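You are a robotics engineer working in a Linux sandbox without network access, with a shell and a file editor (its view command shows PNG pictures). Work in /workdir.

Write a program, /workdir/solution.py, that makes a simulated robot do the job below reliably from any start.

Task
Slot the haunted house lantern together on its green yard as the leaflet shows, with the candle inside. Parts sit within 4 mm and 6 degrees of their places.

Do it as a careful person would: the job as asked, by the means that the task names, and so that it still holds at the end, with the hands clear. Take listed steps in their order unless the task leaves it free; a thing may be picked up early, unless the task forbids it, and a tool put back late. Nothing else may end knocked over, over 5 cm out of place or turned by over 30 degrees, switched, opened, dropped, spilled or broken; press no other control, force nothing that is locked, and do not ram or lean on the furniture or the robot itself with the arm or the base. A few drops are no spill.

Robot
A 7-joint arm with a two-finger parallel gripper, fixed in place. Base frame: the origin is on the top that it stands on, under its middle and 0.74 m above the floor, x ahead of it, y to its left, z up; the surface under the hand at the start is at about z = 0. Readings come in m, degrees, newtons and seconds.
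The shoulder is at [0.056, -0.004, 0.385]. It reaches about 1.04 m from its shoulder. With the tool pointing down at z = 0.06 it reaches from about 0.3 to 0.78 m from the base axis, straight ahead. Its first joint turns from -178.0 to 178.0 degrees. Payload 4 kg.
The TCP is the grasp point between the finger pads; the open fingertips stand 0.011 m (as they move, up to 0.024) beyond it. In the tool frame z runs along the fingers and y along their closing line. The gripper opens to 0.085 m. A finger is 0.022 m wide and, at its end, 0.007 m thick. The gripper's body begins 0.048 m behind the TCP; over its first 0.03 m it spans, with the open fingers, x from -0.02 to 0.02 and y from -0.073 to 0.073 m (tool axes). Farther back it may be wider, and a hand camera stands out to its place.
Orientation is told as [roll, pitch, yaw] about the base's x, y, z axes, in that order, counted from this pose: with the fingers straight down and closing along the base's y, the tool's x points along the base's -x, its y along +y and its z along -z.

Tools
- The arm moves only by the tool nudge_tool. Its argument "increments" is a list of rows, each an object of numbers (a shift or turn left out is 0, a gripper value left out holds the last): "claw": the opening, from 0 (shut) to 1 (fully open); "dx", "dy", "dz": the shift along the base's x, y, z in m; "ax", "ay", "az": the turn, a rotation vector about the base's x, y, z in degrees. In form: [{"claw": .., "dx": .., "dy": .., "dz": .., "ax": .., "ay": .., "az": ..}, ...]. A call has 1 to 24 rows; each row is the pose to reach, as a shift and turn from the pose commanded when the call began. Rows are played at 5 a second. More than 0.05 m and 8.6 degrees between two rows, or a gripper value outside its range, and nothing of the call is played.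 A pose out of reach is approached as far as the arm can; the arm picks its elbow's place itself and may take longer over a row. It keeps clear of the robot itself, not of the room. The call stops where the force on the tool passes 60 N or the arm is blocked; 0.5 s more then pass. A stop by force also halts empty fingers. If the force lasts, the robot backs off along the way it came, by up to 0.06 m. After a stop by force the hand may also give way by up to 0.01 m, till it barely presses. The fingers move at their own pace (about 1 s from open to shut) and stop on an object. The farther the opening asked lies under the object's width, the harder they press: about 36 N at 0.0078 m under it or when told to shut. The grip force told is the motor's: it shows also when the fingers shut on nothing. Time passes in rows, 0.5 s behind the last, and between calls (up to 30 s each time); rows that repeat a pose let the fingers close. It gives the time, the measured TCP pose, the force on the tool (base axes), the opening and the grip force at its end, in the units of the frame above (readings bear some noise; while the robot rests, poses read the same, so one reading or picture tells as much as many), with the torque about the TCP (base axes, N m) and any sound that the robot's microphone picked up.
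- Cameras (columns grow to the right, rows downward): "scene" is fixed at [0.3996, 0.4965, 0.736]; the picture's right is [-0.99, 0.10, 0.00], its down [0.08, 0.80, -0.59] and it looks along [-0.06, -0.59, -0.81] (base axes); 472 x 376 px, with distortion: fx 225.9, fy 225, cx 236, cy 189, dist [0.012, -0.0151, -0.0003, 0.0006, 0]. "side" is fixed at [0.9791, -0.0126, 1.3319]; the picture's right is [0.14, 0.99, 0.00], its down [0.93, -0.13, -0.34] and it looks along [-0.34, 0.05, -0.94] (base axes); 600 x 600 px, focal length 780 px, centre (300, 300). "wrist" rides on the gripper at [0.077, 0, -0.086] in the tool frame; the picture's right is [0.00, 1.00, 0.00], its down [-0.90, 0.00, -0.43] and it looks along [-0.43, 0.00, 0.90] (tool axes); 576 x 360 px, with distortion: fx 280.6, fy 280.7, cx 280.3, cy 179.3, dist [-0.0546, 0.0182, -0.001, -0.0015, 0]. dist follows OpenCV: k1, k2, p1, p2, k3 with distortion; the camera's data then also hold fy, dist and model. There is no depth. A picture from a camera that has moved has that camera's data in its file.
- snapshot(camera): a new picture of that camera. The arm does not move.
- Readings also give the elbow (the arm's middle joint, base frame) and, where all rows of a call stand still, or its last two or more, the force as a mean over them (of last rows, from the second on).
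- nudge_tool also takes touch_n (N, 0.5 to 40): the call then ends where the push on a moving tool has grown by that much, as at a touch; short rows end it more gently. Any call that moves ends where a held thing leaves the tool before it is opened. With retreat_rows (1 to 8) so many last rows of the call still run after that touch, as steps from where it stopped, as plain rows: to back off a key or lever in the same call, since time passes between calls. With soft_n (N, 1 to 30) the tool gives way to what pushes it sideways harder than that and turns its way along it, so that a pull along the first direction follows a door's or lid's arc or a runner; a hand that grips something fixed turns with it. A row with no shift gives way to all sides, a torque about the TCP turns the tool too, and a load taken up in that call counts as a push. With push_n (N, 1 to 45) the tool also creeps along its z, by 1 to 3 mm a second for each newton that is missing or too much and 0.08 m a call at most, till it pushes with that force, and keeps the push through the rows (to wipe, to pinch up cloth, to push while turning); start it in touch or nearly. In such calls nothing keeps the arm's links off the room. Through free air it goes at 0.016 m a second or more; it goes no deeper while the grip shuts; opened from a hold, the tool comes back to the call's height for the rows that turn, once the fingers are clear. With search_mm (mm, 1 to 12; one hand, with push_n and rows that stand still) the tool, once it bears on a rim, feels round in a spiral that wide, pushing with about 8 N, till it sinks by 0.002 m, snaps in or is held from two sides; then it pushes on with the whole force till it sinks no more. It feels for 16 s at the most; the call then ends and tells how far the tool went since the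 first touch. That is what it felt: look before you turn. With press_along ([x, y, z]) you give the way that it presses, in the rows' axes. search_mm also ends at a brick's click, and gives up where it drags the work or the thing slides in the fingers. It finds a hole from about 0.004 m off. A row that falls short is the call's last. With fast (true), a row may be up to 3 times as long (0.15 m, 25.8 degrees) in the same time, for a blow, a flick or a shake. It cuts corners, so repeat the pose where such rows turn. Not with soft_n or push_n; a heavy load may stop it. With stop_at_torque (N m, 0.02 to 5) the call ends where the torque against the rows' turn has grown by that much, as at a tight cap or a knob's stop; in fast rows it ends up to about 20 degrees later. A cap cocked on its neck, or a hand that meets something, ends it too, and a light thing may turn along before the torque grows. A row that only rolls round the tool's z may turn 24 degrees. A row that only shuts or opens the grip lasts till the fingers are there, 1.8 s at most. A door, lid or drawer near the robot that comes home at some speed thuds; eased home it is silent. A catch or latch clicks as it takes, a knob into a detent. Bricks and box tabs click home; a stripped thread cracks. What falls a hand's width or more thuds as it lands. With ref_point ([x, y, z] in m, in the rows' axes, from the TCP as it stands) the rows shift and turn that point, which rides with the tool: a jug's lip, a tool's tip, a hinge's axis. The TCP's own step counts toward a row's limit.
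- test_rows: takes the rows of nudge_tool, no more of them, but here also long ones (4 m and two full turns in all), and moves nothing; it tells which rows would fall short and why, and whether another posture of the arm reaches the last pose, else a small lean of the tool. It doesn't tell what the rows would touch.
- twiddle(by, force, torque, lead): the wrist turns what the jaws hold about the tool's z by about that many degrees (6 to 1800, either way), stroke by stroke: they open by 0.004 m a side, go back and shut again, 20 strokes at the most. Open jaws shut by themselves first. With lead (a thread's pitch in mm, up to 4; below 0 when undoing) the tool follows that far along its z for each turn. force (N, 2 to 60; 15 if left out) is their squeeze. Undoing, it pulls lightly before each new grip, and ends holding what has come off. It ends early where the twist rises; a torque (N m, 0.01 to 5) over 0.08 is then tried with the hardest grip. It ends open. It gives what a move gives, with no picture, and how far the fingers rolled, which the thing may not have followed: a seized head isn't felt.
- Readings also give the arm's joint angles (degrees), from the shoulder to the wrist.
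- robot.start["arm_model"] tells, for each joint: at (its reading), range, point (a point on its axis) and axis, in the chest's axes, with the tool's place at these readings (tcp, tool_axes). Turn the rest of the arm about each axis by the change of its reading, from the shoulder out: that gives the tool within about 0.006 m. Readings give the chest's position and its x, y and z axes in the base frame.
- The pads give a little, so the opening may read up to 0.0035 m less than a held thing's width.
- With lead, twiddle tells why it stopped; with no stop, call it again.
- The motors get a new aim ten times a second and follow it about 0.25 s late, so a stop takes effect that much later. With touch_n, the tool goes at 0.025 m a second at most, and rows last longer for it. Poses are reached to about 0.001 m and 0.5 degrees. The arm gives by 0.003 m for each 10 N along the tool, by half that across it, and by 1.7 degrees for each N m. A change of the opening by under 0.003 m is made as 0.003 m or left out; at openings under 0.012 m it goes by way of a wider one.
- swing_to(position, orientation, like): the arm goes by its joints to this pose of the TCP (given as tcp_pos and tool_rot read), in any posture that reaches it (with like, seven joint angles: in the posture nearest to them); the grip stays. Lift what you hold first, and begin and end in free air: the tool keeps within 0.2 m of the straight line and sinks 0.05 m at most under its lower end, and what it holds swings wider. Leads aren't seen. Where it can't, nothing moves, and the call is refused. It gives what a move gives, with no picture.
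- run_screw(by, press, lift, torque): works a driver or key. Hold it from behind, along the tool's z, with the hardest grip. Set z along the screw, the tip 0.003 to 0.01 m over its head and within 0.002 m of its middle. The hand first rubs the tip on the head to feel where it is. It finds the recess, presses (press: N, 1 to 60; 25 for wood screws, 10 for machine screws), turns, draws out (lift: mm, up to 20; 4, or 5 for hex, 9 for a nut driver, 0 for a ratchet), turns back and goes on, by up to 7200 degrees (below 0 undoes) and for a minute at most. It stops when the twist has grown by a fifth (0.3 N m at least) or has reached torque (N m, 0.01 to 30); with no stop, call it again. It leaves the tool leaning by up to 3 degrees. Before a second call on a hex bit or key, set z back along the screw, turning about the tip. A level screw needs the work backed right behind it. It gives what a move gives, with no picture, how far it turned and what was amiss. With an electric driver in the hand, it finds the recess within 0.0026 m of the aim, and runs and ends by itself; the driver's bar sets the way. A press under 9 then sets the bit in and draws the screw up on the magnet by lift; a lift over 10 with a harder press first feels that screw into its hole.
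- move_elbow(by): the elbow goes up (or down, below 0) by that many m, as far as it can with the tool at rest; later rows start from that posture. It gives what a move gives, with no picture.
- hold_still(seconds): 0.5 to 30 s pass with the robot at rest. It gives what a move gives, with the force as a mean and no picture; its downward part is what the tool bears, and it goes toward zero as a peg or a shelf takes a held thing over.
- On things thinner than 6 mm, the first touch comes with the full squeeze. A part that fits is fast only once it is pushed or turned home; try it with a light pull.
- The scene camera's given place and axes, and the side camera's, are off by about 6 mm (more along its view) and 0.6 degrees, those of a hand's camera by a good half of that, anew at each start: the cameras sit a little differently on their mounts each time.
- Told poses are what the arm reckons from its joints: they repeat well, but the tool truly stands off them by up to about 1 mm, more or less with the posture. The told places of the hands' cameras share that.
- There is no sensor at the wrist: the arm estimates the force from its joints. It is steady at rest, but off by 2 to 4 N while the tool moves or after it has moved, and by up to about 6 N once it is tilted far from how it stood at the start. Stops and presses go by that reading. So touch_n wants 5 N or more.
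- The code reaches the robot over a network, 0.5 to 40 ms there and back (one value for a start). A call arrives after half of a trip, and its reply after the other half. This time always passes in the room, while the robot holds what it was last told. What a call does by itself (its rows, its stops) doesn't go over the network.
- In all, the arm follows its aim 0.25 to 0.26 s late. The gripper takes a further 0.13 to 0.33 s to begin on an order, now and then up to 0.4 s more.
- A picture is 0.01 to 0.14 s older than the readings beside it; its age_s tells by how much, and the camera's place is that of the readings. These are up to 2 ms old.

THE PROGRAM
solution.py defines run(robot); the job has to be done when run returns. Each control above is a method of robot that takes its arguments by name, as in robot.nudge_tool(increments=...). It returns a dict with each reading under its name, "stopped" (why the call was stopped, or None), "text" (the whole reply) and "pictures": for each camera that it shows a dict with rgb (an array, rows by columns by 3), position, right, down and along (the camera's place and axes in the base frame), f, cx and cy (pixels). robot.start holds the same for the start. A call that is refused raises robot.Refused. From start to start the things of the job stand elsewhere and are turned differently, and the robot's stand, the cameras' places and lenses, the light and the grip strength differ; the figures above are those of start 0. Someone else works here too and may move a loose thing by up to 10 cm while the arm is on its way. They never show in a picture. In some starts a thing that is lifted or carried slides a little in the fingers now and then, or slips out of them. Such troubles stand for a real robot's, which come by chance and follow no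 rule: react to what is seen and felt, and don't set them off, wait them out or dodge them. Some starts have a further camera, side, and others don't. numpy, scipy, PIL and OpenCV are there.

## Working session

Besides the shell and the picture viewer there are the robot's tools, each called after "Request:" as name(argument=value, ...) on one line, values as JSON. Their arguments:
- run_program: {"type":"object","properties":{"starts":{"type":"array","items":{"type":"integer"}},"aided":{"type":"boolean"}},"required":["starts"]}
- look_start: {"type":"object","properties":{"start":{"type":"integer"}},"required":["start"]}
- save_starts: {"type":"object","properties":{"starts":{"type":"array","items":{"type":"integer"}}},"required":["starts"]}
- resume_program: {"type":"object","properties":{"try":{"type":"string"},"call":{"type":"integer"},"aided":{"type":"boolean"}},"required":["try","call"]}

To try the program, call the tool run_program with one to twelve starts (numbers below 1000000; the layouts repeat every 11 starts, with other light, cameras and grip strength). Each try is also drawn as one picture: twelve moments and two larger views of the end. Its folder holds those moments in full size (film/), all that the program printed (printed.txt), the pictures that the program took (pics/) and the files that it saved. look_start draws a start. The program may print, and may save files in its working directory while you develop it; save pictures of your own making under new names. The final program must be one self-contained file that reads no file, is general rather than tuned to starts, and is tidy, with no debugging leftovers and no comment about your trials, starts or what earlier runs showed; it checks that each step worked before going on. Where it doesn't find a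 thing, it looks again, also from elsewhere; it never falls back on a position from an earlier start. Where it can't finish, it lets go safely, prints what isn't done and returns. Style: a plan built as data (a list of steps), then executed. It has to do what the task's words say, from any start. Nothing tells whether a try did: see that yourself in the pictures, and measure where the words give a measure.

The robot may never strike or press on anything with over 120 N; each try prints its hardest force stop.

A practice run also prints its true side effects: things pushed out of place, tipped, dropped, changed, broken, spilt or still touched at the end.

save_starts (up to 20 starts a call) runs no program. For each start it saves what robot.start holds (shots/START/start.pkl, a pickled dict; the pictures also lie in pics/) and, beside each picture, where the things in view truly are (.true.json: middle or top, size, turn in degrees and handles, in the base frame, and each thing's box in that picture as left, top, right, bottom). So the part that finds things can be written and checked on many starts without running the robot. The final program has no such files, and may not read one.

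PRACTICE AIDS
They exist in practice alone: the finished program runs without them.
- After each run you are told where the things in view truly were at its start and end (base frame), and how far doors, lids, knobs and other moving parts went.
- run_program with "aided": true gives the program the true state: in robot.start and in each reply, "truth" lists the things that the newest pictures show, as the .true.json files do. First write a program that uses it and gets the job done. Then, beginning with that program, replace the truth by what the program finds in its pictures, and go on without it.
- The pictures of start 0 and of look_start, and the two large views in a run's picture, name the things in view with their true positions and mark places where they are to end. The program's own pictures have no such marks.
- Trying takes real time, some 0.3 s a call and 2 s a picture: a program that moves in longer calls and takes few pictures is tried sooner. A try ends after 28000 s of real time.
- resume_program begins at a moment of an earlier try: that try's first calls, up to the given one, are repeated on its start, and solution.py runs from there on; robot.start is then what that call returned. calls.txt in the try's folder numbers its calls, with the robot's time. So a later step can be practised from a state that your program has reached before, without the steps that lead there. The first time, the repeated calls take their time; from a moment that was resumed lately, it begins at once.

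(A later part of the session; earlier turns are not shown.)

```bash
cd /workdir; cat src/p3_vision.py src/p4_arm.py
```

```text
# ---------------------------------------------------------------- pictures

DIRECTIONS = 8
# For each paint: its shares of red, green and blue, how far they may be off, and its range of brightness.
PAINTS = {
    "green": ((0.32, 0.46, 0.22), 0.08, 25, 130), "wood": ((0.39, 0.34, 0.27), 0.05, 50, 170),
    "purple": ((0.34, 0.19, 0.47), 0.13, 15, 110), "orange": ((0.57, 0.29, 0.14), 0.14, 25, 140),
    "black": ((0.35, 0.32, 0.33), 0.16, -10, 48), "grey": ((0.35, 0.33, 0.32), 0.08, 40, 100),
    "white": ((0.35, 0.33, 0.32), 0.08, 75, 300), "cream": ((0.37, 0.34, 0.29), 0.08, 75, 300),
    "flame": ((0.45, 0.34, 0.21), 0.12, 50, 220),
}
# How a thing that has fallen may lie: tipped over either of its level axes, or nearly flat and askew.
ATTITUDES = ([turned(tip, 0, 0) for tip in range(0, 181, 15)] + [turned(0, tip, 0) for tip in range(15, 121, 15)]
             + [turned(tip, 0, 0) @ at(yaw=askew) for tip in (70, 90, 110) for askew in (-15, 15)])
Outline = namedtuple("Outline", "points pixels normals lines")


def told_pose(picture):
    pose = np.eye(4)
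    pose[:3, :3] = Rotation.from_matrix(np.array([picture[k] for k in ("right", "down", "along")]).T).as_matrix()
    pose[:3, 3] = 1000 * np.asarray(picture["position"])
    return pose


def sample(image, pixels, how=cv2.INTER_LINEAR):
    """The image's values at a two-dimensional array of pixels; zero outside it."""
    return cv2.remap(image, np.ascontiguousarray(pixels, np.float32), None, how)


def ramp(value, low, high):
    return np.clip((value - low) / (high - low), 0, 1)


def rarity(line):
    """Weights by which a few short edges hold their own against long ones that run another way."""
    return np.square(np.square(np.square(line.normals @ line.normals.T))).sum(1) ** -0.5


def telling(line, count):
    """That many of the outline's points, picked by their rarity."""
    sums = np.cumsum(rarity(line))
    return np.searchsorted(sums, (np.arange(count) + 0.5) / count * sums[-1])


def balanced(rgb):
    """The picture with its greys made neutral and of a set brightness."""
    flat, gain = cv2.blur(rgb, (5, 5))[::4, ::4].reshape(-1, 3), np.ones(3)
    flat = flat[flat.mean(1) > 0.3 * np.percentile(flat.mean(1), 90)]
    level = np.percentile(flat.mean(1), 80)
    for spread in (0.25, 0.12):
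        greys = flat[np.ptp(flat * gain, axis=1) < spread * (flat * gain).max(1)]
        if len(greys) > 200:
            gain = np.median(greys, 0).mean() / np.median(greys, 0)
    return (rgb * gain * 120 / max(level, 10)).astype(np.float32)


class Image:
    """Colours and edges, of a picture or of its projection onto a level."""

    def __init__(self, rgb, grain=None):
        self.rgb, self.size = rgb, np.array(rgb.shape[1::-1])
        channels = rgb @ np.float32([[0.33, 0.7, -0.35], [0.34, -0.7, -0.35], [0.33, 0.0, 0.7]])
        smooth = cv2.GaussianBlur(channels, (0, 0), 0.6)
        self.slope = [cv2.Scharr(smooth, cv2.CV_32F, *order, scale=1 / 32) for order in ((1, 0), (0, 1))]
        self.grain = grain or max(float(np.percentile(np.linalg.norm(self.slope[0], axis=2), 40)), 0.3)

    def strength(self, contrast):
        return ramp(contrast, 1.6 * self.grain, 3 * self.grain + 3)

    def edge_map(self, direction):
        """How surely each pixel lies on an edge whose normal has that direction."""
        angle = direction * np.pi / DIRECTIONS
        c, s = np.float32(np.cos(angle)), np.float32(np.sin(angle))
        across = np.linalg.norm(c * self.slope[0] + s * self.slope[1], axis=2)
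        along = np.linalg.norm(c * self.slope[1] - s * self.slope[0], axis=2)
        peak = across / np.maximum(cv2.dilate(across, np.ones((3, 3), np.uint8)), 1e-3)
        return (self.strength(across - 0.7 * along) * ramp(peak, 0.45, 0.95)).astype(np.float32)

    def edge_maps(self):
        return np.array([self.edge_map(direction) for direction in range(DIRECTIONS)])

    def soft_edge_maps(self):
        return np.array([cv2.GaussianBlur(edges, (0, 0), 0.8) for edges in self.edge_maps])

    def likeness(self, colour):
        """How much each pixel looks like that paint."""
        shares, tolerance, dim, bright = PAINTS[colour]
        level = np.maximum(self.rgb.mean(2), 1)
        off = np.linalg.norm(self.rgb / (3 * level[..., None]) - np.float32(shares), axis=2)
        return ramp(tolerance - off, 0, tolerance / 2) * ramp(np.minimum(level - dim, bright - level), -8, 8)


class View(Image):
    """A picture with the camera that took it and, for the hand camera, the hand that stands in it."""

    def __init__(self, picture, mount=None, tool=None, opening=0):
        super().__init__(balanced(np.asarray(picture["rgb"], np.float32)[..., :3]))
        self.focal = np.array([picture["f"], picture.get("fy", picture["f"])])
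        self.centre = np.array([picture["cx"], picture["cy"]])
        self.lens = np.asarray(picture.get("dist", np.zeros(5)), float)
        self.mount, self.tool, self.told = mount, tool, told_pose(picture)
        self.hand = None if tool is None else Body("hand", hand_shape(int(round(opening))), tool)

    @property
    def camera(self):
        return self.told if self.tool is None else self.tool @ self.mount.pose

    def project(self, points):
        local = carry(inv(self.camera), points)
        x, y = np.moveaxis(np.clip(local[..., :2] / np.maximum(local[..., 2:], 1e-3), -1.6, 1.6), -1, 0)
        k1, k2, p1, p2, k3 = self.lens
        r2 = x * x + y * y
        gain = 1 + r2 * (k1 + r2 * (k2 + r2 * k3))
        bent = [x * gain + 2 * p1 * x * y + p2 * (r2 + 2 * x * x), y * gain + p1 * (r2 + 2 * y * y) + 2 * p2 * x * y]
        return np.where(local[..., 2:] > 5, np.stack(bent, -1) * self.focal + self.centre, -99)

    def shows(self, points, bodies=(), fingers=1.5):
        """Which points lie in the picture, hidden neither by the hand nor by the bodies."""
        pixels, eye = self.project(points), self.camera[:3, 3]
        seen = ((pixels > 4) & (pixels < self.size - 5)).all(1)
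        for body, margin in [(body, -0.4) for body in bodies] + ([(self.hand, fingers)] if self.hand else []):
            back = inv(body.pose)
            seen[seen] = ~body.shape.hides(carry(back, eye), carry(back, points[seen]), margin)
        return seen

    def outline(self, group, bodies, fingers=1.5):
        """The points on the group's edges that this picture should show."""
        rows = np.vstack([body.edges for body in group])
        rays, normals = self.camera[:3, 3] - rows[:, 0], unit(rows[:, 2:])
        facing = np.einsum("nfi,ni->nf", normals, unit(rays))
        breadth = np.einsum("nfi,ni->nf", rows[:, 2:], rays) * self.focal[0] / (rays ** 2).sum(1, keepdims=True)
        plain = (facing > 0.2) | (breadth > 4)     # the two edges of a narrower face are too easily confused
        bend = (normals[:, 0] * normals[:, 1]).sum(1)
        distinct = np.where((bend < 0.9) | (bend > 0.99999), plain.any(1) & (plain | (breadth < 0.8)).all(1),
                            facing.prod(1) < 0)
        rows = rows[distinct & (np.abs((rows[:, 1] * unit(rays)).sum(1)) < 0.995)]
        rows = rows[self.shows(rows[:, 0], bodies, fingers)]
        pixels = self.project(rows[:, 0])
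        along = unit(self.project(rows[:, 0] + 0.2 * rows[:, 1]) - pixels)
        return Outline(rows[:, 0], pixels, along[:, ::-1] * (1, -1), rows[:, 1])

    def rates(self, points, frame):
        """How the points' pixels move for each part of a twist of the frame that they ride on."""
        steps = [frame @ twisted(0.05 * axis) @ inv(frame) for axis in np.eye(6)]
        return np.stack([self.project(carry(step, points)) - self.project(points) for step in steps], -1) / 0.05

    def flattened(self, xs, ys, level):
        """The picture as it would lie on that level, over a grid of places."""
        places = np.stack(np.broadcast_arrays(xs, ys[:, None], level), -1)
        shrink = (xs[1] - xs[0]) * self.focal[0] / norm(places.mean((0, 1)) - self.camera[:3, 3])
        smooth = cv2.GaussianBlur(self.rgb, (0, 0), max(0.4 * shrink, 0.3))
        pixels = self.project(places)
        inside = ((pixels > 0) & (pixels < self.size - 1)).all(-1)
        inside = cv2.erode(inside.astype(np.uint8), np.ones((5, 5), np.uint8))
        return Image(sample(smooth, pixels), self.grain), inside

    def measure(self, pixels, normals, reach):
        """For each pixel the offset, along its normal, of the likeliest edge within reach, and its strength."""
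        steps = np.arange(-reach - 0.5, reach + 0.51, 0.25)
        spots = pixels[:, None] + normals[:, None] * steps[:, None]
        gx, gy = (sample(slope, spots, cv2.INTER_CUBIC) for slope in self.slope)
        nx, ny = normals.T[..., None, None]
        across, along = np.linalg.norm(gx * nx + gy * ny, axis=2), np.linalg.norm(gy * nx - gx * ny, axis=2)
        before, middle, after = across[:, :-4], across[:, 2:-2], across[:, 4:]
        peaks = (middle >= across[:, 1:-3]) & (middle >= across[:, 3:-1]) & (middle > np.maximum(before, after))
        contrast = np.where(peaks, np.maximum(middle - 0.7 * along[:, 2:-2], 0), 0)
        best = (np.sqrt(contrast) / (1 + (steps[2:-2] / reach) ** 2)).argmax(1)
        a, b, c, found = (values[np.arange(len(best)), best] for values in (before, middle, after, contrast))
        fine = np.clip(0.25 * (c - a) / np.maximum(2 * b - a - c, 1e-3), -0.25, 0.25)
        return steps[2:-2][best] + fine, self.strength(found)

    def support(self, group, bodies, fingers=1.5):
        """The share of the group's outline that the picture bears out, in the direction where that is least."""
        line = self.outline(group, bodies, fingers)
        if len(line.points) < 12:
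            return 0.0
        offsets, strength = self.measure(line.pixels, line.normals, 1.5)
        borne = (strength > 0.25) & (np.abs(offsets) < 1.1)
        angles = np.arange(DIRECTIONS) * np.pi / DIRECTIONS
        weights = (line.normals @ np.array([np.cos(angles), np.sin(angles)])) ** 2 + 0.02
        return float(np.min(borne @ weights / weights.sum(0)))

    def agreement(self, body, bodies, fingers=1.5):
        """How much speaks for the body's pose, less what speaks against it."""
        line = self.outline([body], bodies, fingers)
        if not len(line.points):
            return 0.0
        offsets, strength = self.measure(line.pixels, line.normals, 1.5)
        return float((strength * np.exp(-(offsets / 0.8) ** 2) - 0.25) @ rarity(line))


# ---------------------------------------------------------------- fitting shapes to pictures

def riders(body, bodies):
    return [other for other in bodies if other.rides_on(body)]


def direction_bins(normals):
    return np.round(np.arctan2(normals[..., 1], normals[..., 0]) / np.pi * DIRECTIONS).astype(int) % DIRECTIONS


def align(view, body, bodies, spans, pivot=np.eye(4), fingers=1.5):
    """Moves the body to its best match among the twists within the spans, tried about the pivot."""
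    line = view.outline(riders(body, bodies), bodies, fingers)
    if len(line.points) < 8:
        return
    pick = np.unique(np.linspace(0, len(line.points) - 1, 400).astype(int))
    rates, bins = view.rates(line.points[pick], body.pose @ pivot), direction_bins(line.normals[pick])
    speed = np.sqrt(np.mean(np.einsum("ni,nik->nk", line.normals[pick], rates) ** 2, 0))
    counts = np.where(np.array(spans) > 0, np.maximum(np.ceil(np.array(spans) * speed / 1.2), 1), 0)
    while np.prod(2 * counts + 1) > 20000:
        counts[counts.argmax()] -= 1
    grid = np.array(list(itertools.product(*(np.linspace(-s, s, 2 * int(n) + 1) for s, n in zip(spans, counts)))))
    scores = []
    for twists in np.array_split(grid, len(grid) // 2000 + 1):
        spots = np.round(line.pixels[pick] + np.einsum("nik,gk->gni", rates, twists)).astype(int)
        spots = np.clip(spots, 0, view.size - 1)
        scores.append(view.edge_maps[bins, spots[..., 1], spots[..., 0]].mean(1))
    cost = 0.02 * ((grid / np.maximum(spans, 1e-6)) ** 2).sum(1)
    body.pose = body.pose @ pivot @ twisted(grid[(np.concatenate(scores) - cost).argmax()]) @ inv(pivot)


def refine(views, body, bodies, leeway, pivot=np.eye(4), fingers=1.5, mount=None, reaches=(3, 2, 1.5, 1.5)):
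    """Fits the body's pose to the edges in the views, and the camera's mount with it if one is given.

    The leeway says how far each part of a twist about the pivot may be expected to stray from the present pose.
    """
    prior = body.pose
    stiffness = 1 / np.r_[leeway, [10, 10, 20, 1, 1, 1] if mount else [1e-4] * 6] ** 2
    first_mount = mount.pose if mount else None
    for reach in reaches:
        rates, offsets, weights = [np.zeros((0, 12))], [np.zeros(0)], [np.zeros(0)]
        for view in views:
            line = view.outline(riders(body, bodies), bodies, fingers)
            if not len(line.points):
                continue
            moves = [view.rates(line.points, body.pose @ pivot), -view.rates(line.points, view.camera)]
            offset, strength = view.measure(line.pixels, line.normals, reach)
            rates.append(np.einsum("ni,nik->nk", line.normals, np.concatenate(moves, -1)))
            offsets.append(offset)
            weights.append(strength)
        rates, offsets, weights = np.vstack(rates), np.concatenate(offsets), np.concatenate(weights)
        strayed = np.r_[twist_of(inv(prior @ pivot) @ body.pose @ pivot),
                        twist_of(inv(first_mount) @ mount.pose) if mount else np.zeros(6)]
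        step = np.zeros(12)
        for scale in reach * np.array([0.7, 0.5, 0.35, 0.25]):
            weight = weights / (1 + ((offsets - rates @ step) / scale) ** 2) / 0.6 ** 2
            step = np.linalg.solve((rates.T * weight) @ rates + np.diag(stiffness),
                                   rates.T @ (weight * offsets) - stiffness * strayed)
        body.pose = body.pose @ pivot @ twisted(step[:6]) @ inv(pivot)
        if mount:
            mount.pose = mount.pose @ twisted(step[6:])


def best_fit(views, body, bodies, twists, penalty, leeway, pivot, fingers=1.5, count=10):
    """Tries the twists about the pivot and refines the likeliest; returns the best one's score and pose."""
    before, frame = body.pose, body.pose @ pivot
    moves, scores, fits = frame @ twisted(twists) @ inv(frame), -penalty(twists), []
    for view in views:
        line = view.outline([body], bodies, fingers)
        if len(line.points):
            pick = telling(line, 64)
            spots = view.project(np.einsum("gij,nj->gni", moves[:, :3, :3], line.points[pick]) + moves[:, None, :3, 3])
            spots = np.clip(np.round(spots).astype(int), 0, view.size - 1)
            found = view.soft_edge_maps[direction_bins(line.normals[pick]), spots[..., 1], spots[..., 0]]
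            scores = scores + rarity(line).sum() * found.mean(1)
    for _ in range(count):
        body.pose = moves[scores.argmax()] @ before
        scores[np.linalg.norm(twists - twists[scores.argmax()], axis=1) < 3] = -np.inf
        refine(views, body, bodies, leeway, pivot, fingers, reaches=(2.5, 1.5))
        score = sum(view.agreement(body, bodies, fingers) for view in views)
        fits.append((score - penalty(twist_of(inv(frame) @ body.pose @ pivot)), body.pose))
    body.pose = before
    return max(fits, key=FIRST)


def grid_of(*ranges):
    """All twists made of the whole numbers in these ranges."""
    return np.array(list(itertools.product(*(range(low, high + 1) for low, high in ranges))), float)


def track(view, part, bodies, felt=False):
    """Follows a held part as it sinks and turns between the pads; tells whether it has done so.

    It lies at least part.sunk lower than as it was taken, and just that much if this has just been felt.
    """
    def penalty(twists):
        drop = twists[..., :3] @ down
        aside, more = np.linalg.norm(twists[..., :3] - drop[..., None] * down, axis=-1), drop - part.sunk
        return 0.3 * ((aside / (1.5 + 0.15 * np.abs(drop))) ** 2 + (twists[..., 4] / (0.6 + 0.6 * np.abs(drop))) ** 2
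                      + (more / np.where((more < 0) | felt, 0.7, 16)) ** 2)

    down, before = -view.tool[2, :3], part.local
    pivot = inv(part.taken) @ at(*carry(part.taken, part.shape.box.mean(0)))
    refine([view], part, bodies, (0.3, 0.2, 0.3, 0.1, 0.2, 0.1), pivot, 0.3, reaches=(2.5, 1.5))
    still = view.agreement(part, bodies, 0.3) - penalty(twist_of(inv(part.taken @ pivot) @ part.local @ pivot))
    slides = grid_of((-20, 20), (0, 0), (-3, 35), (0, 0), (-15, 15), (0, 0))
    slides = slides[(penalty(slides) < 3) & (slides[:, :3] @ down < part.sunk + 22)]
    part.local = part.taken
    score, part.pose = best_fit([view], part, bodies, slides, penalty,
                                (2, 0.2, 0.5 if felt else 2, 0.1, 2, 0.1), pivot, 0.3)
    moved = felt or (score > still + 1.3 and norm(twist_of(inv(before @ pivot) @ part.local @ pivot)) > 2)
    if not moved:
        part.local = before
    return moved


def thinned(rows, count):
    return rows[np.unique(np.linspace(0, len(rows) - 1, count).astype(int))] if len(rows) else rows


def signature(group):
    """What the group shows from above: sets of points, each with its paint or with the normals of its edges."""
    painted, rims = {}, []
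    for body in group:
        for solid in body.shape.solids:
            points = carry(body.pose, solid.skin(7.0))
            if body.shape.box[1, 2] == 0:
                points = points[points[:, 2] > points[:, 2].max() - 1]
            if body.shape.box[1, 2] == 0 or solid.colour != "wood" or len(group) == 1:
                painted.setdefault(solid.colour, []).append(points)
        rows = body.edges
        rims.append(rows[(np.abs(rows[:, 1, 2]) < 0.2) & (unit(rows[:, 2:])[..., 2].max(1) > 0.6)])
    rims = thinned(np.vstack(rims), 220)
    return {colour: thinned(np.vstack(points), 40) for colour, points in painted.items()}, rims


def sweep(views, body, bodies, centre, radius, cell, count=4):
    """The likeliest poses of the body within the radius of the centre, at its present height and tilt."""
    paints, rims = signature(riders(body, bodies))
    origin = body.pose[:3, 3] * (1, 1, 0)
    extent = max(np.linalg.norm((points - origin)[:, :2], axis=1).max() for points in [rims[:, 0], *paints.values()])
    inner, border = int(radius / cell), int(extent / cell) + 2
    xs, ys = (centre[i] + cell * np.arange(-inner - border, inner + border + 1) for i in (0, 1))

    @functools.cache
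    def flattened(level):
        return [view.flattened(xs, ys, body.pose[2, 3] + level) for view in views]

    @functools.cache
    def evidence(level, cue):
        maps = [inside * (image.likeness(cue) if cue in PAINTS else image.edge_map(cue))
                for image, inside in flattened(level)]
        return cv2.GaussianBlur(np.mean(maps, 0).astype(np.float32), (0, 0), 0.7)

    def votes(points, cues, yaw):
        cells = np.round(carry(at(yaw=yaw), points - origin)[:, :2] / cell).astype(int) + border
        levels = np.round((points[:, 2] - body.pose[2, 3]) / (2 * cell)) * 2 * cell
        return sum(evidence(level, cue)[j:j + 2 * inner + 1, i:i + 2 * inner + 1]
                   for (i, j), level, cue in zip(cells, levels, cues)) / len(points)

    peaks = []
    for yaw in np.linspace(0, 360, int(np.clip(4 * extent / cell, 36, 120)), endpoint=False):
        normals = carry(at(yaw=yaw + 90), rims[:, 1])
        score = votes(rims[:, 0], direction_bins(normals), yaw)
        score += 0.6 * np.mean([votes(points, [colour] * len(points), yaw) for colour, points in paints.items()], 0)
        row, column = np.unravel_index(score.argmax(), score.shape)
        peaks.append((score.max(), at(xs[border + column], ys[border + row], 0, yaw) @ at(*-origin) @ body.pose))
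    return distinct(peaks, count)


def distinct(peaks, count):
    """The poses of the best (score, pose) pairs that are not much like a better one."""
    best = []
    for _, pose in sorted(peaks, key=FIRST, reverse=True):
        if len(best) < count and all(norm(twist_of(inv(pose) @ other)) > 20 for other in best):
            best.append(pose)
    return best


def rummage(views, body, others, centre, cell=4, radius=36, rim=20, levels=30):
    """The likeliest poses of a body that may lie anyhow, by its paint and by the edges that the others leave over.

    The radius of the search, the body's own radius and the height of the search are told in cells.
    """
    corner = np.r_[centre[:2] - cell * (radius + rim), 0]
    places = corner + cell * np.moveaxis(np.indices((2 * (radius + rim) + 1,) * 2 + (levels + 2 * rim,)), 0, -1)
    known, solid = np.vstack([other.edges[:, 0] for other in others]), body.shape.solids[0]
    edges, paint = [], 0
    for view in views:
        def volume(image):
            return sample(np.uint8(100 * image), pixels).reshape(places.shape[:3]).astype(np.uint16)

        pixels, fresh = view.project(places.reshape(-1, *places.shape[2:])), np.ones(view.size[::-1], np.float32)
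        for pixel in view.project(known[view.shows(known, others)]):
            cv2.circle(fresh, pixel.round().astype(int).tolist(), 2, 0, -1)
        edges.append([volume(cv2.GaussianBlur(cv2.dilate(found * fresh, np.ones((3, 3))), (0, 0), 0.8))
                      for found in view.edge_maps])
        paint = paint + volume(view.likeness(solid.colour))

    def votes(volumes, points):
        cells = np.round((points - corner) / cell).astype(int) - (radius, radius, 0)
        return sum(volume[i:i + 2 * radius + 1, j:j + 2 * radius + 1, k:k + levels]
                   for volume, (i, j, k) in zip(volumes, np.maximum(cells, 0)))

    peaks, painted = [], thinned(solid.skin(7.0), 14)
    for attitude, yaw in itertools.product(ATTITUDES, range(0, 360, 9)):
        body.pose = at(yaw=yaw) @ attitude
        body.pose = at(*centre[:2] - body.middle[:2], -carry(body.pose, body.shape.skin)[:, 2].min()) @ body.pose
        score = votes([paint] * len(painted), carry(body.pose, painted))
        for view, volumes in zip(views, edges):
            line = view.outline([body], [])
            if len(line.points):
                pick = telling(line, 36)
                score += votes([volumes[way] for way in direction_bins(line.normals[pick])], line.points[pick])
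        best = np.unravel_index(score.argmax(), score.shape)
        peaks.append((score.max(), at(*cell * np.subtract(best, (radius, radius, 0))) @ body.pose))
    return distinct(peaks, 14)


# ---------------------------------------------------------------- the arm

FULL_OPENING = 85.0
ROW_SHIFT, ROW_TURN, ROWS = 35.0, 6.0, 20
SLIGHT, STEEP = 42.0, 62.0     # slants of the tool: up to the first it travels so, and beyond the second it never goes


class Trouble(Exception):
    """Something did not go as planned; the step is begun again from what can be seen."""


def tool_pose(reply):
    pose = at(*1000 * np.asarray(reply["tcp_pos"]))
    pose[:3, :3] = Rotation.from_euler("xyz", reply["tool_rot"], degrees=True).as_matrix()
    return pose @ DOWN


def raised(pose, height):
    return at(z=height) @ pose


def backed(pose, length):
    return pose @ at(z=-length)


def upright(pose):
    return at(*pose[:3, 3], heading(pose)) @ DOWN


def gap(pose, other):
    """The shift and the turn, in the base's axes, that lead from one pose to the other."""
    return other[:3, 3] - pose[:3, 3], twist_of(other @ inv(pose))[3:]


def blend(pose, other, share):
    shift, turn = gap(pose, other)
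    mixed = turned(*share * turn) @ pose
    mixed[:3, 3] = pose[:3, 3] + share * shift
    return mixed


def line_of(poses, stride=ROW_SHIFT):
    """Poses a row apart that lead from the first one through the others."""
    rows = []
    for pose, other in zip(poses, poses[1:]):
        shift, turn = gap(pose, other)
        count = int(np.ceil(max(norm(shift) / stride, norm(turn) / ROW_TURN) - 1e-3))
        rows += [blend(pose, other, (i + 1) / count) for i in range(count)]
    return rows or [poses[-1]]


class Reach:
    """What the arm can reach with its elbow up."""

    def __init__(self, start):
        model = start["arm_model"]
        points = 1000 * np.array(model["point"] + [model["tcp"]])
        self.shoulder = 1000 * np.asarray(start["chest position"]) + (*points[0, :2], points[1, 2])
        self.upper, self.fore, self.hand = (norm(points[i + 2] - points[i]) for i in (1, 3, 5))
        self.near, self.far = 0.36 * (self.upper + self.fore), 0.98 * (self.upper + self.fore)

    def wrist(self, pose):
        return pose[:3, 3] - self.hand * pose[:3, 2] - self.shoulder

    def joints(self, pose):
        wrist = self.wrist(pose)
        span, bearing = np.clip(norm(wrist), self.near, self.far), np.arctan2(wrist[1], wrist[0])
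        lift = np.arccos((self.upper ** 2 + span ** 2 - self.fore ** 2) / (2 * self.upper * span))
        shoulder = np.arctan2(norm(wrist[:2]), wrist[2]) - lift
        elbow = np.arccos((span ** 2 - self.upper ** 2 - self.fore ** 2) / (2 * self.upper * self.fore))
        forearm = np.r_[np.sin(shoulder + elbow) * unit(wrist[:2]), np.cos(shoulder + elbow)]
        joints = np.degrees([bearing, shoulder, 0, elbow, 0, np.arccos(np.clip(forearm @ pose[:3, 2], -1, 1))])
        return np.r_[joints, wrapped(heading(pose) - joints[0] - 180)]

    def slack(self, pose):
        """About how many millimetres the pose lies within reach."""
        span, joints = norm(self.wrist(pose)), self.joints(pose)
        if slant(pose) > STEEP or pose[2, 2] > 0:
            return -np.inf
        return min(span - self.near, self.far - span, 3 * (112 - joints[5]), 3 * (163 - abs(joints[6])))

    def pulled_in(self, pose):
        wrist = self.wrist(pose)
        radius = np.sqrt(max(np.clip(norm(wrist), self.near, self.far) ** 2 - wrist[2] ** 2, 0))
        return at(*(radius * unit(wrist[:2]) - wrist[:2])) @ pose

    def way(self, start, goal):
        """Poses from start to goal; a tool that slants much at either end is upright in between."""
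        stops = [start] + [upright(pose) for pose in (start, goal) if slant(pose) > SLIGHT] + [goal]
        return [pose for one, other in zip(stops, stops[1:]) for pose in self.leg(one, other)]

    def leg(self, start, goal):
        """Poses from start to goal, turning the way round that the last joint allows."""
        yaws = [joints[0] + joints[6] + 180 for joints in map(self.joints, (start, goal))]
        tilts = [inv(at(*pose[:3, 3], yaw)) @ pose for yaw, pose in zip(yaws, (start, goal))]
        shift = goal[:3, 3] - start[:3, 3]
        count = int(max(norm(shift[:2]) / 30, np.hypot(yaws[1] - yaws[0], norm(gap(*tilts)[1])) / 5.8)) + 1
        return [at(*start[:3, 3] + share * shift, yaws[0] + share * (yaws[1] - yaws[0])) @ blend(*tilts, share)
                for share in np.linspace(0, 1, count + 1)]


class Arm:
    """Moves the arm and keeps its latest readings. What the fingers hold rides on the body named hand."""

    def __init__(self, robot):
        self.robot, self.reach, self.hand = robot, Reach(robot.start), Body("hand", None)
        self.note(robot.start)
        self.aim = self.tool

    def note(self, reply):
        self.reply, self.hand.pose = reply, tool_pose(reply)
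        self.opening = 1000 * reply["gripper_width"]

    @property
    def tool(self):
        return self.hand.pose

    @property
    def cramped(self):
        """Whether the elbow has swung out or the wrist has turned over."""
        joints = self.reply["joint angles"]
        return joints[2] > 50 or abs(joints[4]) > 130 or joints[5] < -40 or abs(joints[6]) > 172

    def play(self, poses, opening=None, **options):
        """Goes through the poses, a row each, and tells whether it got to the end without a stop."""
        claw = {} if opening is None else {"claw": float(np.clip(opening / FULL_OPENING, 0, 1))}
        for first in range(0, len(poses), ROWS):
            batch = poses[first:first + ROWS]
            steps = [np.r_[shift / 1000, turn] for shift, turn in (gap(self.aim, pose) for pose in batch)]
            rows = [dict(zip(("dx", "dy", "dz", "ax", "ay", "az"), step.tolist()), **claw) for step in steps]
            self.note(self.robot.nudge_tool(increments=rows, **options))
            shift, turn = gap(self.tool, batch[-1])
            if self.reply["stopped"] or norm(shift) > 8 or norm(turn) > 3:
                self.aim = self.tool
                return False
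            self.aim = blend(batch[-1], self.tool, 1.0 if "push_n" in options else 0.2)
        return True

    def glide(self, *goals, stride=ROW_SHIFT, **options):
        return self.play(line_of([self.aim, *goals], stride) + [goals[-1]], **options)

    def grip(self, opening):
        self.play([self.aim], opening)

    def swing(self, goal):
        """Goes by the joints, into the posture with the elbow up."""
        angles = Rotation.from_matrix((goal @ inv(DOWN))[:3, :3]).as_euler("xyz", degrees=True)
        try:
            self.note(self.robot.swing_to(position=(goal[:3, 3] / 1000).tolist(), orientation=angles.tolist(),
                                          like=self.reach.joints(goal).tolist()))
        except self.robot.Refused:
            return False
        self.aim = self.tool
        return not self.reply["stopped"]
```

```bash
cd /workdir; cat src/p5_room.py
```

```text
# ---------------------------------------------------------------- what is known of the room

CEILING = 290.0     # where nothing has been seen, things may stand this high
ON_LEVEL = np.array([20, 20, 0.02, 0.005, 0.005, 10])


def hand_points(opening):
    return np.vstack([hand_shape(int(round(opening))).skin, CAMERA_HOUSING.skin])


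class Skyline:
    """How high things stand over each place of the table."""
    CELL, HALF = 10.0, 120

    def __init__(self, bodies):
        self.seen = np.zeros((2 * self.HALF + 1,) * 2, np.float32)
        for body in bodies:
            points = carry(body.pose, body.shape.skin)
            np.maximum.at(self.seen, self.cells(points), points[:, 2])
        away = cv2.distanceTransform((self.seen == 0).astype(np.uint8), cv2.DIST_L2, 5)
        self.unseen = CEILING * ramp(away, 45 / self.CELL, 135 / self.CELL)
        self.heights = np.maximum(cv2.dilate(self.seen, np.ones((5, 5), np.uint8)) + 18, self.unseen)

    def cells(self, points):
        return tuple(np.clip(np.round(points[:, :2] / self.CELL).astype(int) + self.HALF, 0, 2 * self.HALF).T)

    def lift(self, points, heights=None):
        """How far the points have to be raised to pass over everything."""
        return float(np.max((self.heights if heights is None else heights)[self.cells(points)] - points[:, 2]))


def clearance(points, bodies, enough=20.0):
    """The least distance from the points to the bodies and the table."""
    least = min(enough, points[:, 2].min())
    for body in bodies:
        local = carry(inv(body.pose), points)
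        local = local[((local > body.shape.box[0] - least) & (local < body.shape.box[1] + least)).all(1)
                      if least > 0 else ((local > body.shape.box[0]) & (local < body.shape.box[1])).all(1)]
        if len(local):
            least = min(least, float(body.shape.distance(local).min()))
    return least


class Room:
    """Finds things with the cameras and takes the hand about among them."""

    def __init__(self, arm):
        self.arm, self.bodies, self.held = arm, [], None
        self.mount = Body("mount", None, inv(arm.tool) @ told_pose(arm.robot.start["pictures"]["wrist"]))
        self.doubt = 16.0     # how far the hand camera may stand from where it is taken to be
        self.fixed_cameras = [name for name in arm.robot.start["pictures"] if name != "wrist"]

    def others(self, body):
        return [other for other in self.bodies if other is not body]

    def skyline(self):
        return Skyline(self.others(self.held))

    def load(self):
        """Points all over the hand and what it holds, in the tool frame."""
        held = [carry(self.held.local, self.held.shape.skin)] if self.held else []
        return np.vstack([hand_points(self.arm.opening)] + held)

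    def unwind(self):
        """Rises high above everything and takes the arm into its usual posture, with the tool upright."""
        arm = self.arm
        arm.glide(arm.reach.pulled_in(raised(arm.aim, max(CEILING + 130 - arm.tool[2, 3], 0))), stride=20, touch_n=20)
        if arm.tool[2, 3] > CEILING + 60:
            arm.swing(arm.reach.pulled_in(at(*arm.tool[:3, 3], arm.reach.joints(arm.tool)[0] + 130) @ DOWN))

    def travel(self, goal):
        """Goes up, over everything and down to the goal."""
        if self.arm.cramped:
            self.unwind()
        skyline, load = self.skyline(), self.load()
        way = self.arm.reach.way(self.arm.aim, goal)
        needs = np.array([pose[2, 3] + max(skyline.lift(carry(pose, load)), 0) for pose in way])
        needs = np.max([needs, np.r_[needs[1:], 0], np.r_[0, needs[:-1]]], 0)
        heights = np.minimum(np.maximum.accumulate(needs), np.maximum.accumulate(needs[::-1])[::-1])
        way = [self.arm.reach.pulled_in(raised(pose, height - pose[2, 3])) for pose, height in zip(way, heights)]
        low = way[-1][2, 3] > goal[2, 3] + 15
        if not self.arm.glide(*way, *[goal] * (not low)) or low and not self.arm.glide(goal, stride=5, touch_n=12):
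            raise Trouble(self.arm.reply["stopped"] or "the arm fell short of where it was sent")

    def look(self):
        picture = self.arm.robot.snapshot(camera="wrist")["pictures"]["wrist"]
        return View(picture, self.mount, self.arm.tool, self.arm.opening)

    def look_from_afar(self):
        return [View(self.arm.robot.snapshot(camera=name)["pictures"][name]) for name in self.fixed_cameras]

    def vantage(self, point, distance, yaw=None, lean=10, drawback=lambda eye: 0):
        """A free pose from which the hand camera looks at the point, with about that yaw and lean."""
        skyline, load, options = self.skyline(), self.load()[::5], []
        yaw = heading(self.arm.tool) if yaw is None else yaw
        for turn, tilt in itertools.product(range(-180, 180, 30), range(-40, 41, 10)):
            pose = at(yaw=yaw + turn) @ turned(0, tilt, 0) @ DOWN
            pose = at(*point - carry(pose @ self.mount.pose, distance * unit(np.array([0, -0.2, 1])))) @ pose
            lift = max(skyline.lift(carry(pose, load)), 0)
            pulled = self.arm.reach.pulled_in(raised(pose, lift))
            if self.arm.reach.slack(pulled) > -1:
                options.append((abs(turn) / 60 + abs(tilt - lean) / 15 + norm(gap(pose, pulled)[0]) / 30, pulled))
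        if not options:
            raise Trouble("no pose within reach looks at that place")
        return cheapest(options, lambda pose: drawback((pose @ self.mount.pose)[:3, 3]))[1]

    def look_at(self, point, distance, **wishes):
        self.travel(self.vantage(np.asarray(point), distance, **wishes))
        return self.look()

    def look_closely(self, part, earlier):
        """A view that shows much of the part, from another side than the earlier ones."""
        def drawback(eye):
            ray = unit(eye - part.middle)
            hidden = [body.shape.hides(carry(inv(body.pose), eye), carry(inv(body.pose), points))
                      for body in self.others(part)]
            edge_on = max(0.45 - abs(ray @ part.pose[:3, 1]), 0) if part.kind.tab else 0
            alike = max([ray @ unit(view.camera[:3, 3] - part.middle) - 0.75 for view in earlier] + [0])
            return 8 * np.any(hidden, 0).mean() + 20 * edge_on + 25 * alike

        points = carry(part.pose, thinned(part.shape.skin, 60))
        view = self.look_at(part.middle, 220, lean=-10, drawback=drawback)
        if part.parent:
            self.recognise(view, part.ground)
        return view

    def backing(self, view, body):
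        return view.support(riders(body, self.bodies), self.bodies)

    def recognise(self, view, body, radius=130):
        """Fits a body on its level to the view, where it was or else nearby; tells whether it is there."""
        def fitted(pose, spans):
            body.pose = pose
            align(view, body, self.bodies, np.add(spans, (0, 0, self.doubt, 0, 0, 0)), body.axes)
            refine([view], body, self.bodies, ON_LEVEL + self.doubt * np.array([0, 0, 1, 0.05, 0.05, 0]), body.axes)
            return self.backing(view, body), body.pose

        before = body.pose
        score, pose = fitted(before, (4, 4, 0, 0, 0, 1.5))
        if score < 0.6:
            body.pose = before
            guesses = sweep([view], body, self.bodies, before[:2, 3], radius, 4)
            score, pose = max([(score, pose)] + [fitted(guess, (6, 6, 0, 0, 0, 4)) for guess in guesses], key=FIRST)
        body.pose = pose if score > 0.45 else before
        return score > 0.45

    def measure(self, part):
        """Measures the part close to where it is taken to be, from up to three sides; tells whether it is there."""
        views, expected = [], part.local
        for _ in range(3):
            views.append(self.look_closely(part, views))
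            align(views[-1], part, self.bodies, (2, 0, 6, 0, 4, 0))
            refine(views[-1:], part, self.bodies, (2, 0.7, 4, 1, 3, 1.5))
            if self.backing(views[-1], part) > 0.45:
                return True
            part.local = expected
        return False

    def make_out(self, views, part, centre):
        """Fits a part that may lie anyhow near the centre to the views; tells whether they bear it out."""
        def fitted(pose):
            part.pose = pose
            refine(views, part, self.bodies, (6, 6, 6, 8, 8, 8), part.axes, reaches=(5, 4, 3, 2, 1.5))
            overlap = max(-2 - clearance(carry(part.pose, part.shape.skin[part.shape.skin[:, 2] > 0]), others), 0)
            return sum(view.agreement(part, self.bodies) for view in views) - 10 * overlap, part.pose

        others = self.others(part)
        part.pose = max(map(fitted, rummage(views, part, others, centre)), key=FIRST)[1]
        nearby = [part.pose @ part.axes @ twisted(12 * way * axis) @ inv(part.axes)
                  for axis in np.eye(6)[3:] for way in (-1, 1)]
        part.pose = max(map(fitted, [part.pose] + nearby), key=FIRST)[1]
        return sorted(self.backing(view, part) for view in views)[1] > 0.4

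    def find(self, part):
        """Looks for a part that may have moved: where it should be, then all round that place, then farther off."""
        if part.parent and self.measure(part):
            part.lost = False
            return
        part.ride(None)
        part.loose, last, middle = True, part.pose, part.middle
        for aside in [(0, 0, 0)] + [carry(at(yaw=turn), (170, 0, 0)) for turn in range(0, 360, 72)]:
            centre, yaw = np.r_[(middle + aside)[:2], 40], heading(self.arm.tool)
            views = [self.look_at(centre, 370, yaw=yaw + turn, lean=-15) for turn in (0, 120, 240)]
            for ground in [body for body in self.bodies if body.shape in (YARD, *BOARDS.values())]:
                view = max(views, key=lambda view: view.shows(ground.edges[:, 0]).sum())
                if view.shows(ground.edges[:, 0]).mean() > 0.5:
                    self.recognise(view, ground)
            if self.make_out(views, part, centre):
                part.turn_like(last)
                part.lost = False
                return
            part.pose = last
        raise Trouble(f"the {part.name} is not to be seen")

    def hunt(self, body, spots):
        """Looks the table over from one spot after another until a close look confirms the body."""
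        family = riders(body, self.bodies)
        views = self.look_from_afar()
        for spot in spots:
            self.bodies = [other for other in self.bodies if other not in family]
            views.append(self.look_at(np.r_[spot, 0], 480))
            for guess in sweep(views[-1:] * 2 + views, body, family, (350, 0), 750, 10, count=2):
                body.pose = guess
                self.bodies = [other for other in self.bodies if other not in family]
                view = self.look_at(guess[:3, 3], 380)
                self.bodies += family
                if self.recognise(view, body):
                    return
        raise Trouble(f"the {body.name} is not to be seen")

    def calibrate(self, yard):
        """Finds the hand camera's true place on the hand from pictures of the yard from several sides."""
        views = []
        first = min(heading(yard.pose) + np.array([90, 270]),
                    key=lambda yaw: abs(wrapped(yaw - self.arm.reach.joints(self.arm.tool)[0] - 90)))
        for turn, aside, lean, distance in ((0, 90, 10, 330), (0, -90, -10, 260), (90, 0, -20, 250),
                                            (180, -90, 30, 300), (180, 90, 0, 260)):
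            views.append(self.look_at(carry(yard.pose, (aside, 0, 0)), distance, yaw=first + turn, lean=lean))
            yard.pose = at(*yard.pose[:2, 3], YARD_TOP, heading(yard.pose))
            refine(views, yard, self.bodies, (20, 20, 0.3, 0.005, 0.005, 10), mount=self.mount,
                   reaches=(10, 6, 4, 2.5, 1.5))
        if min(self.backing(view, yard) for view in views) > 0.6:
            self.doubt = 0.0
        return not self.doubt
```

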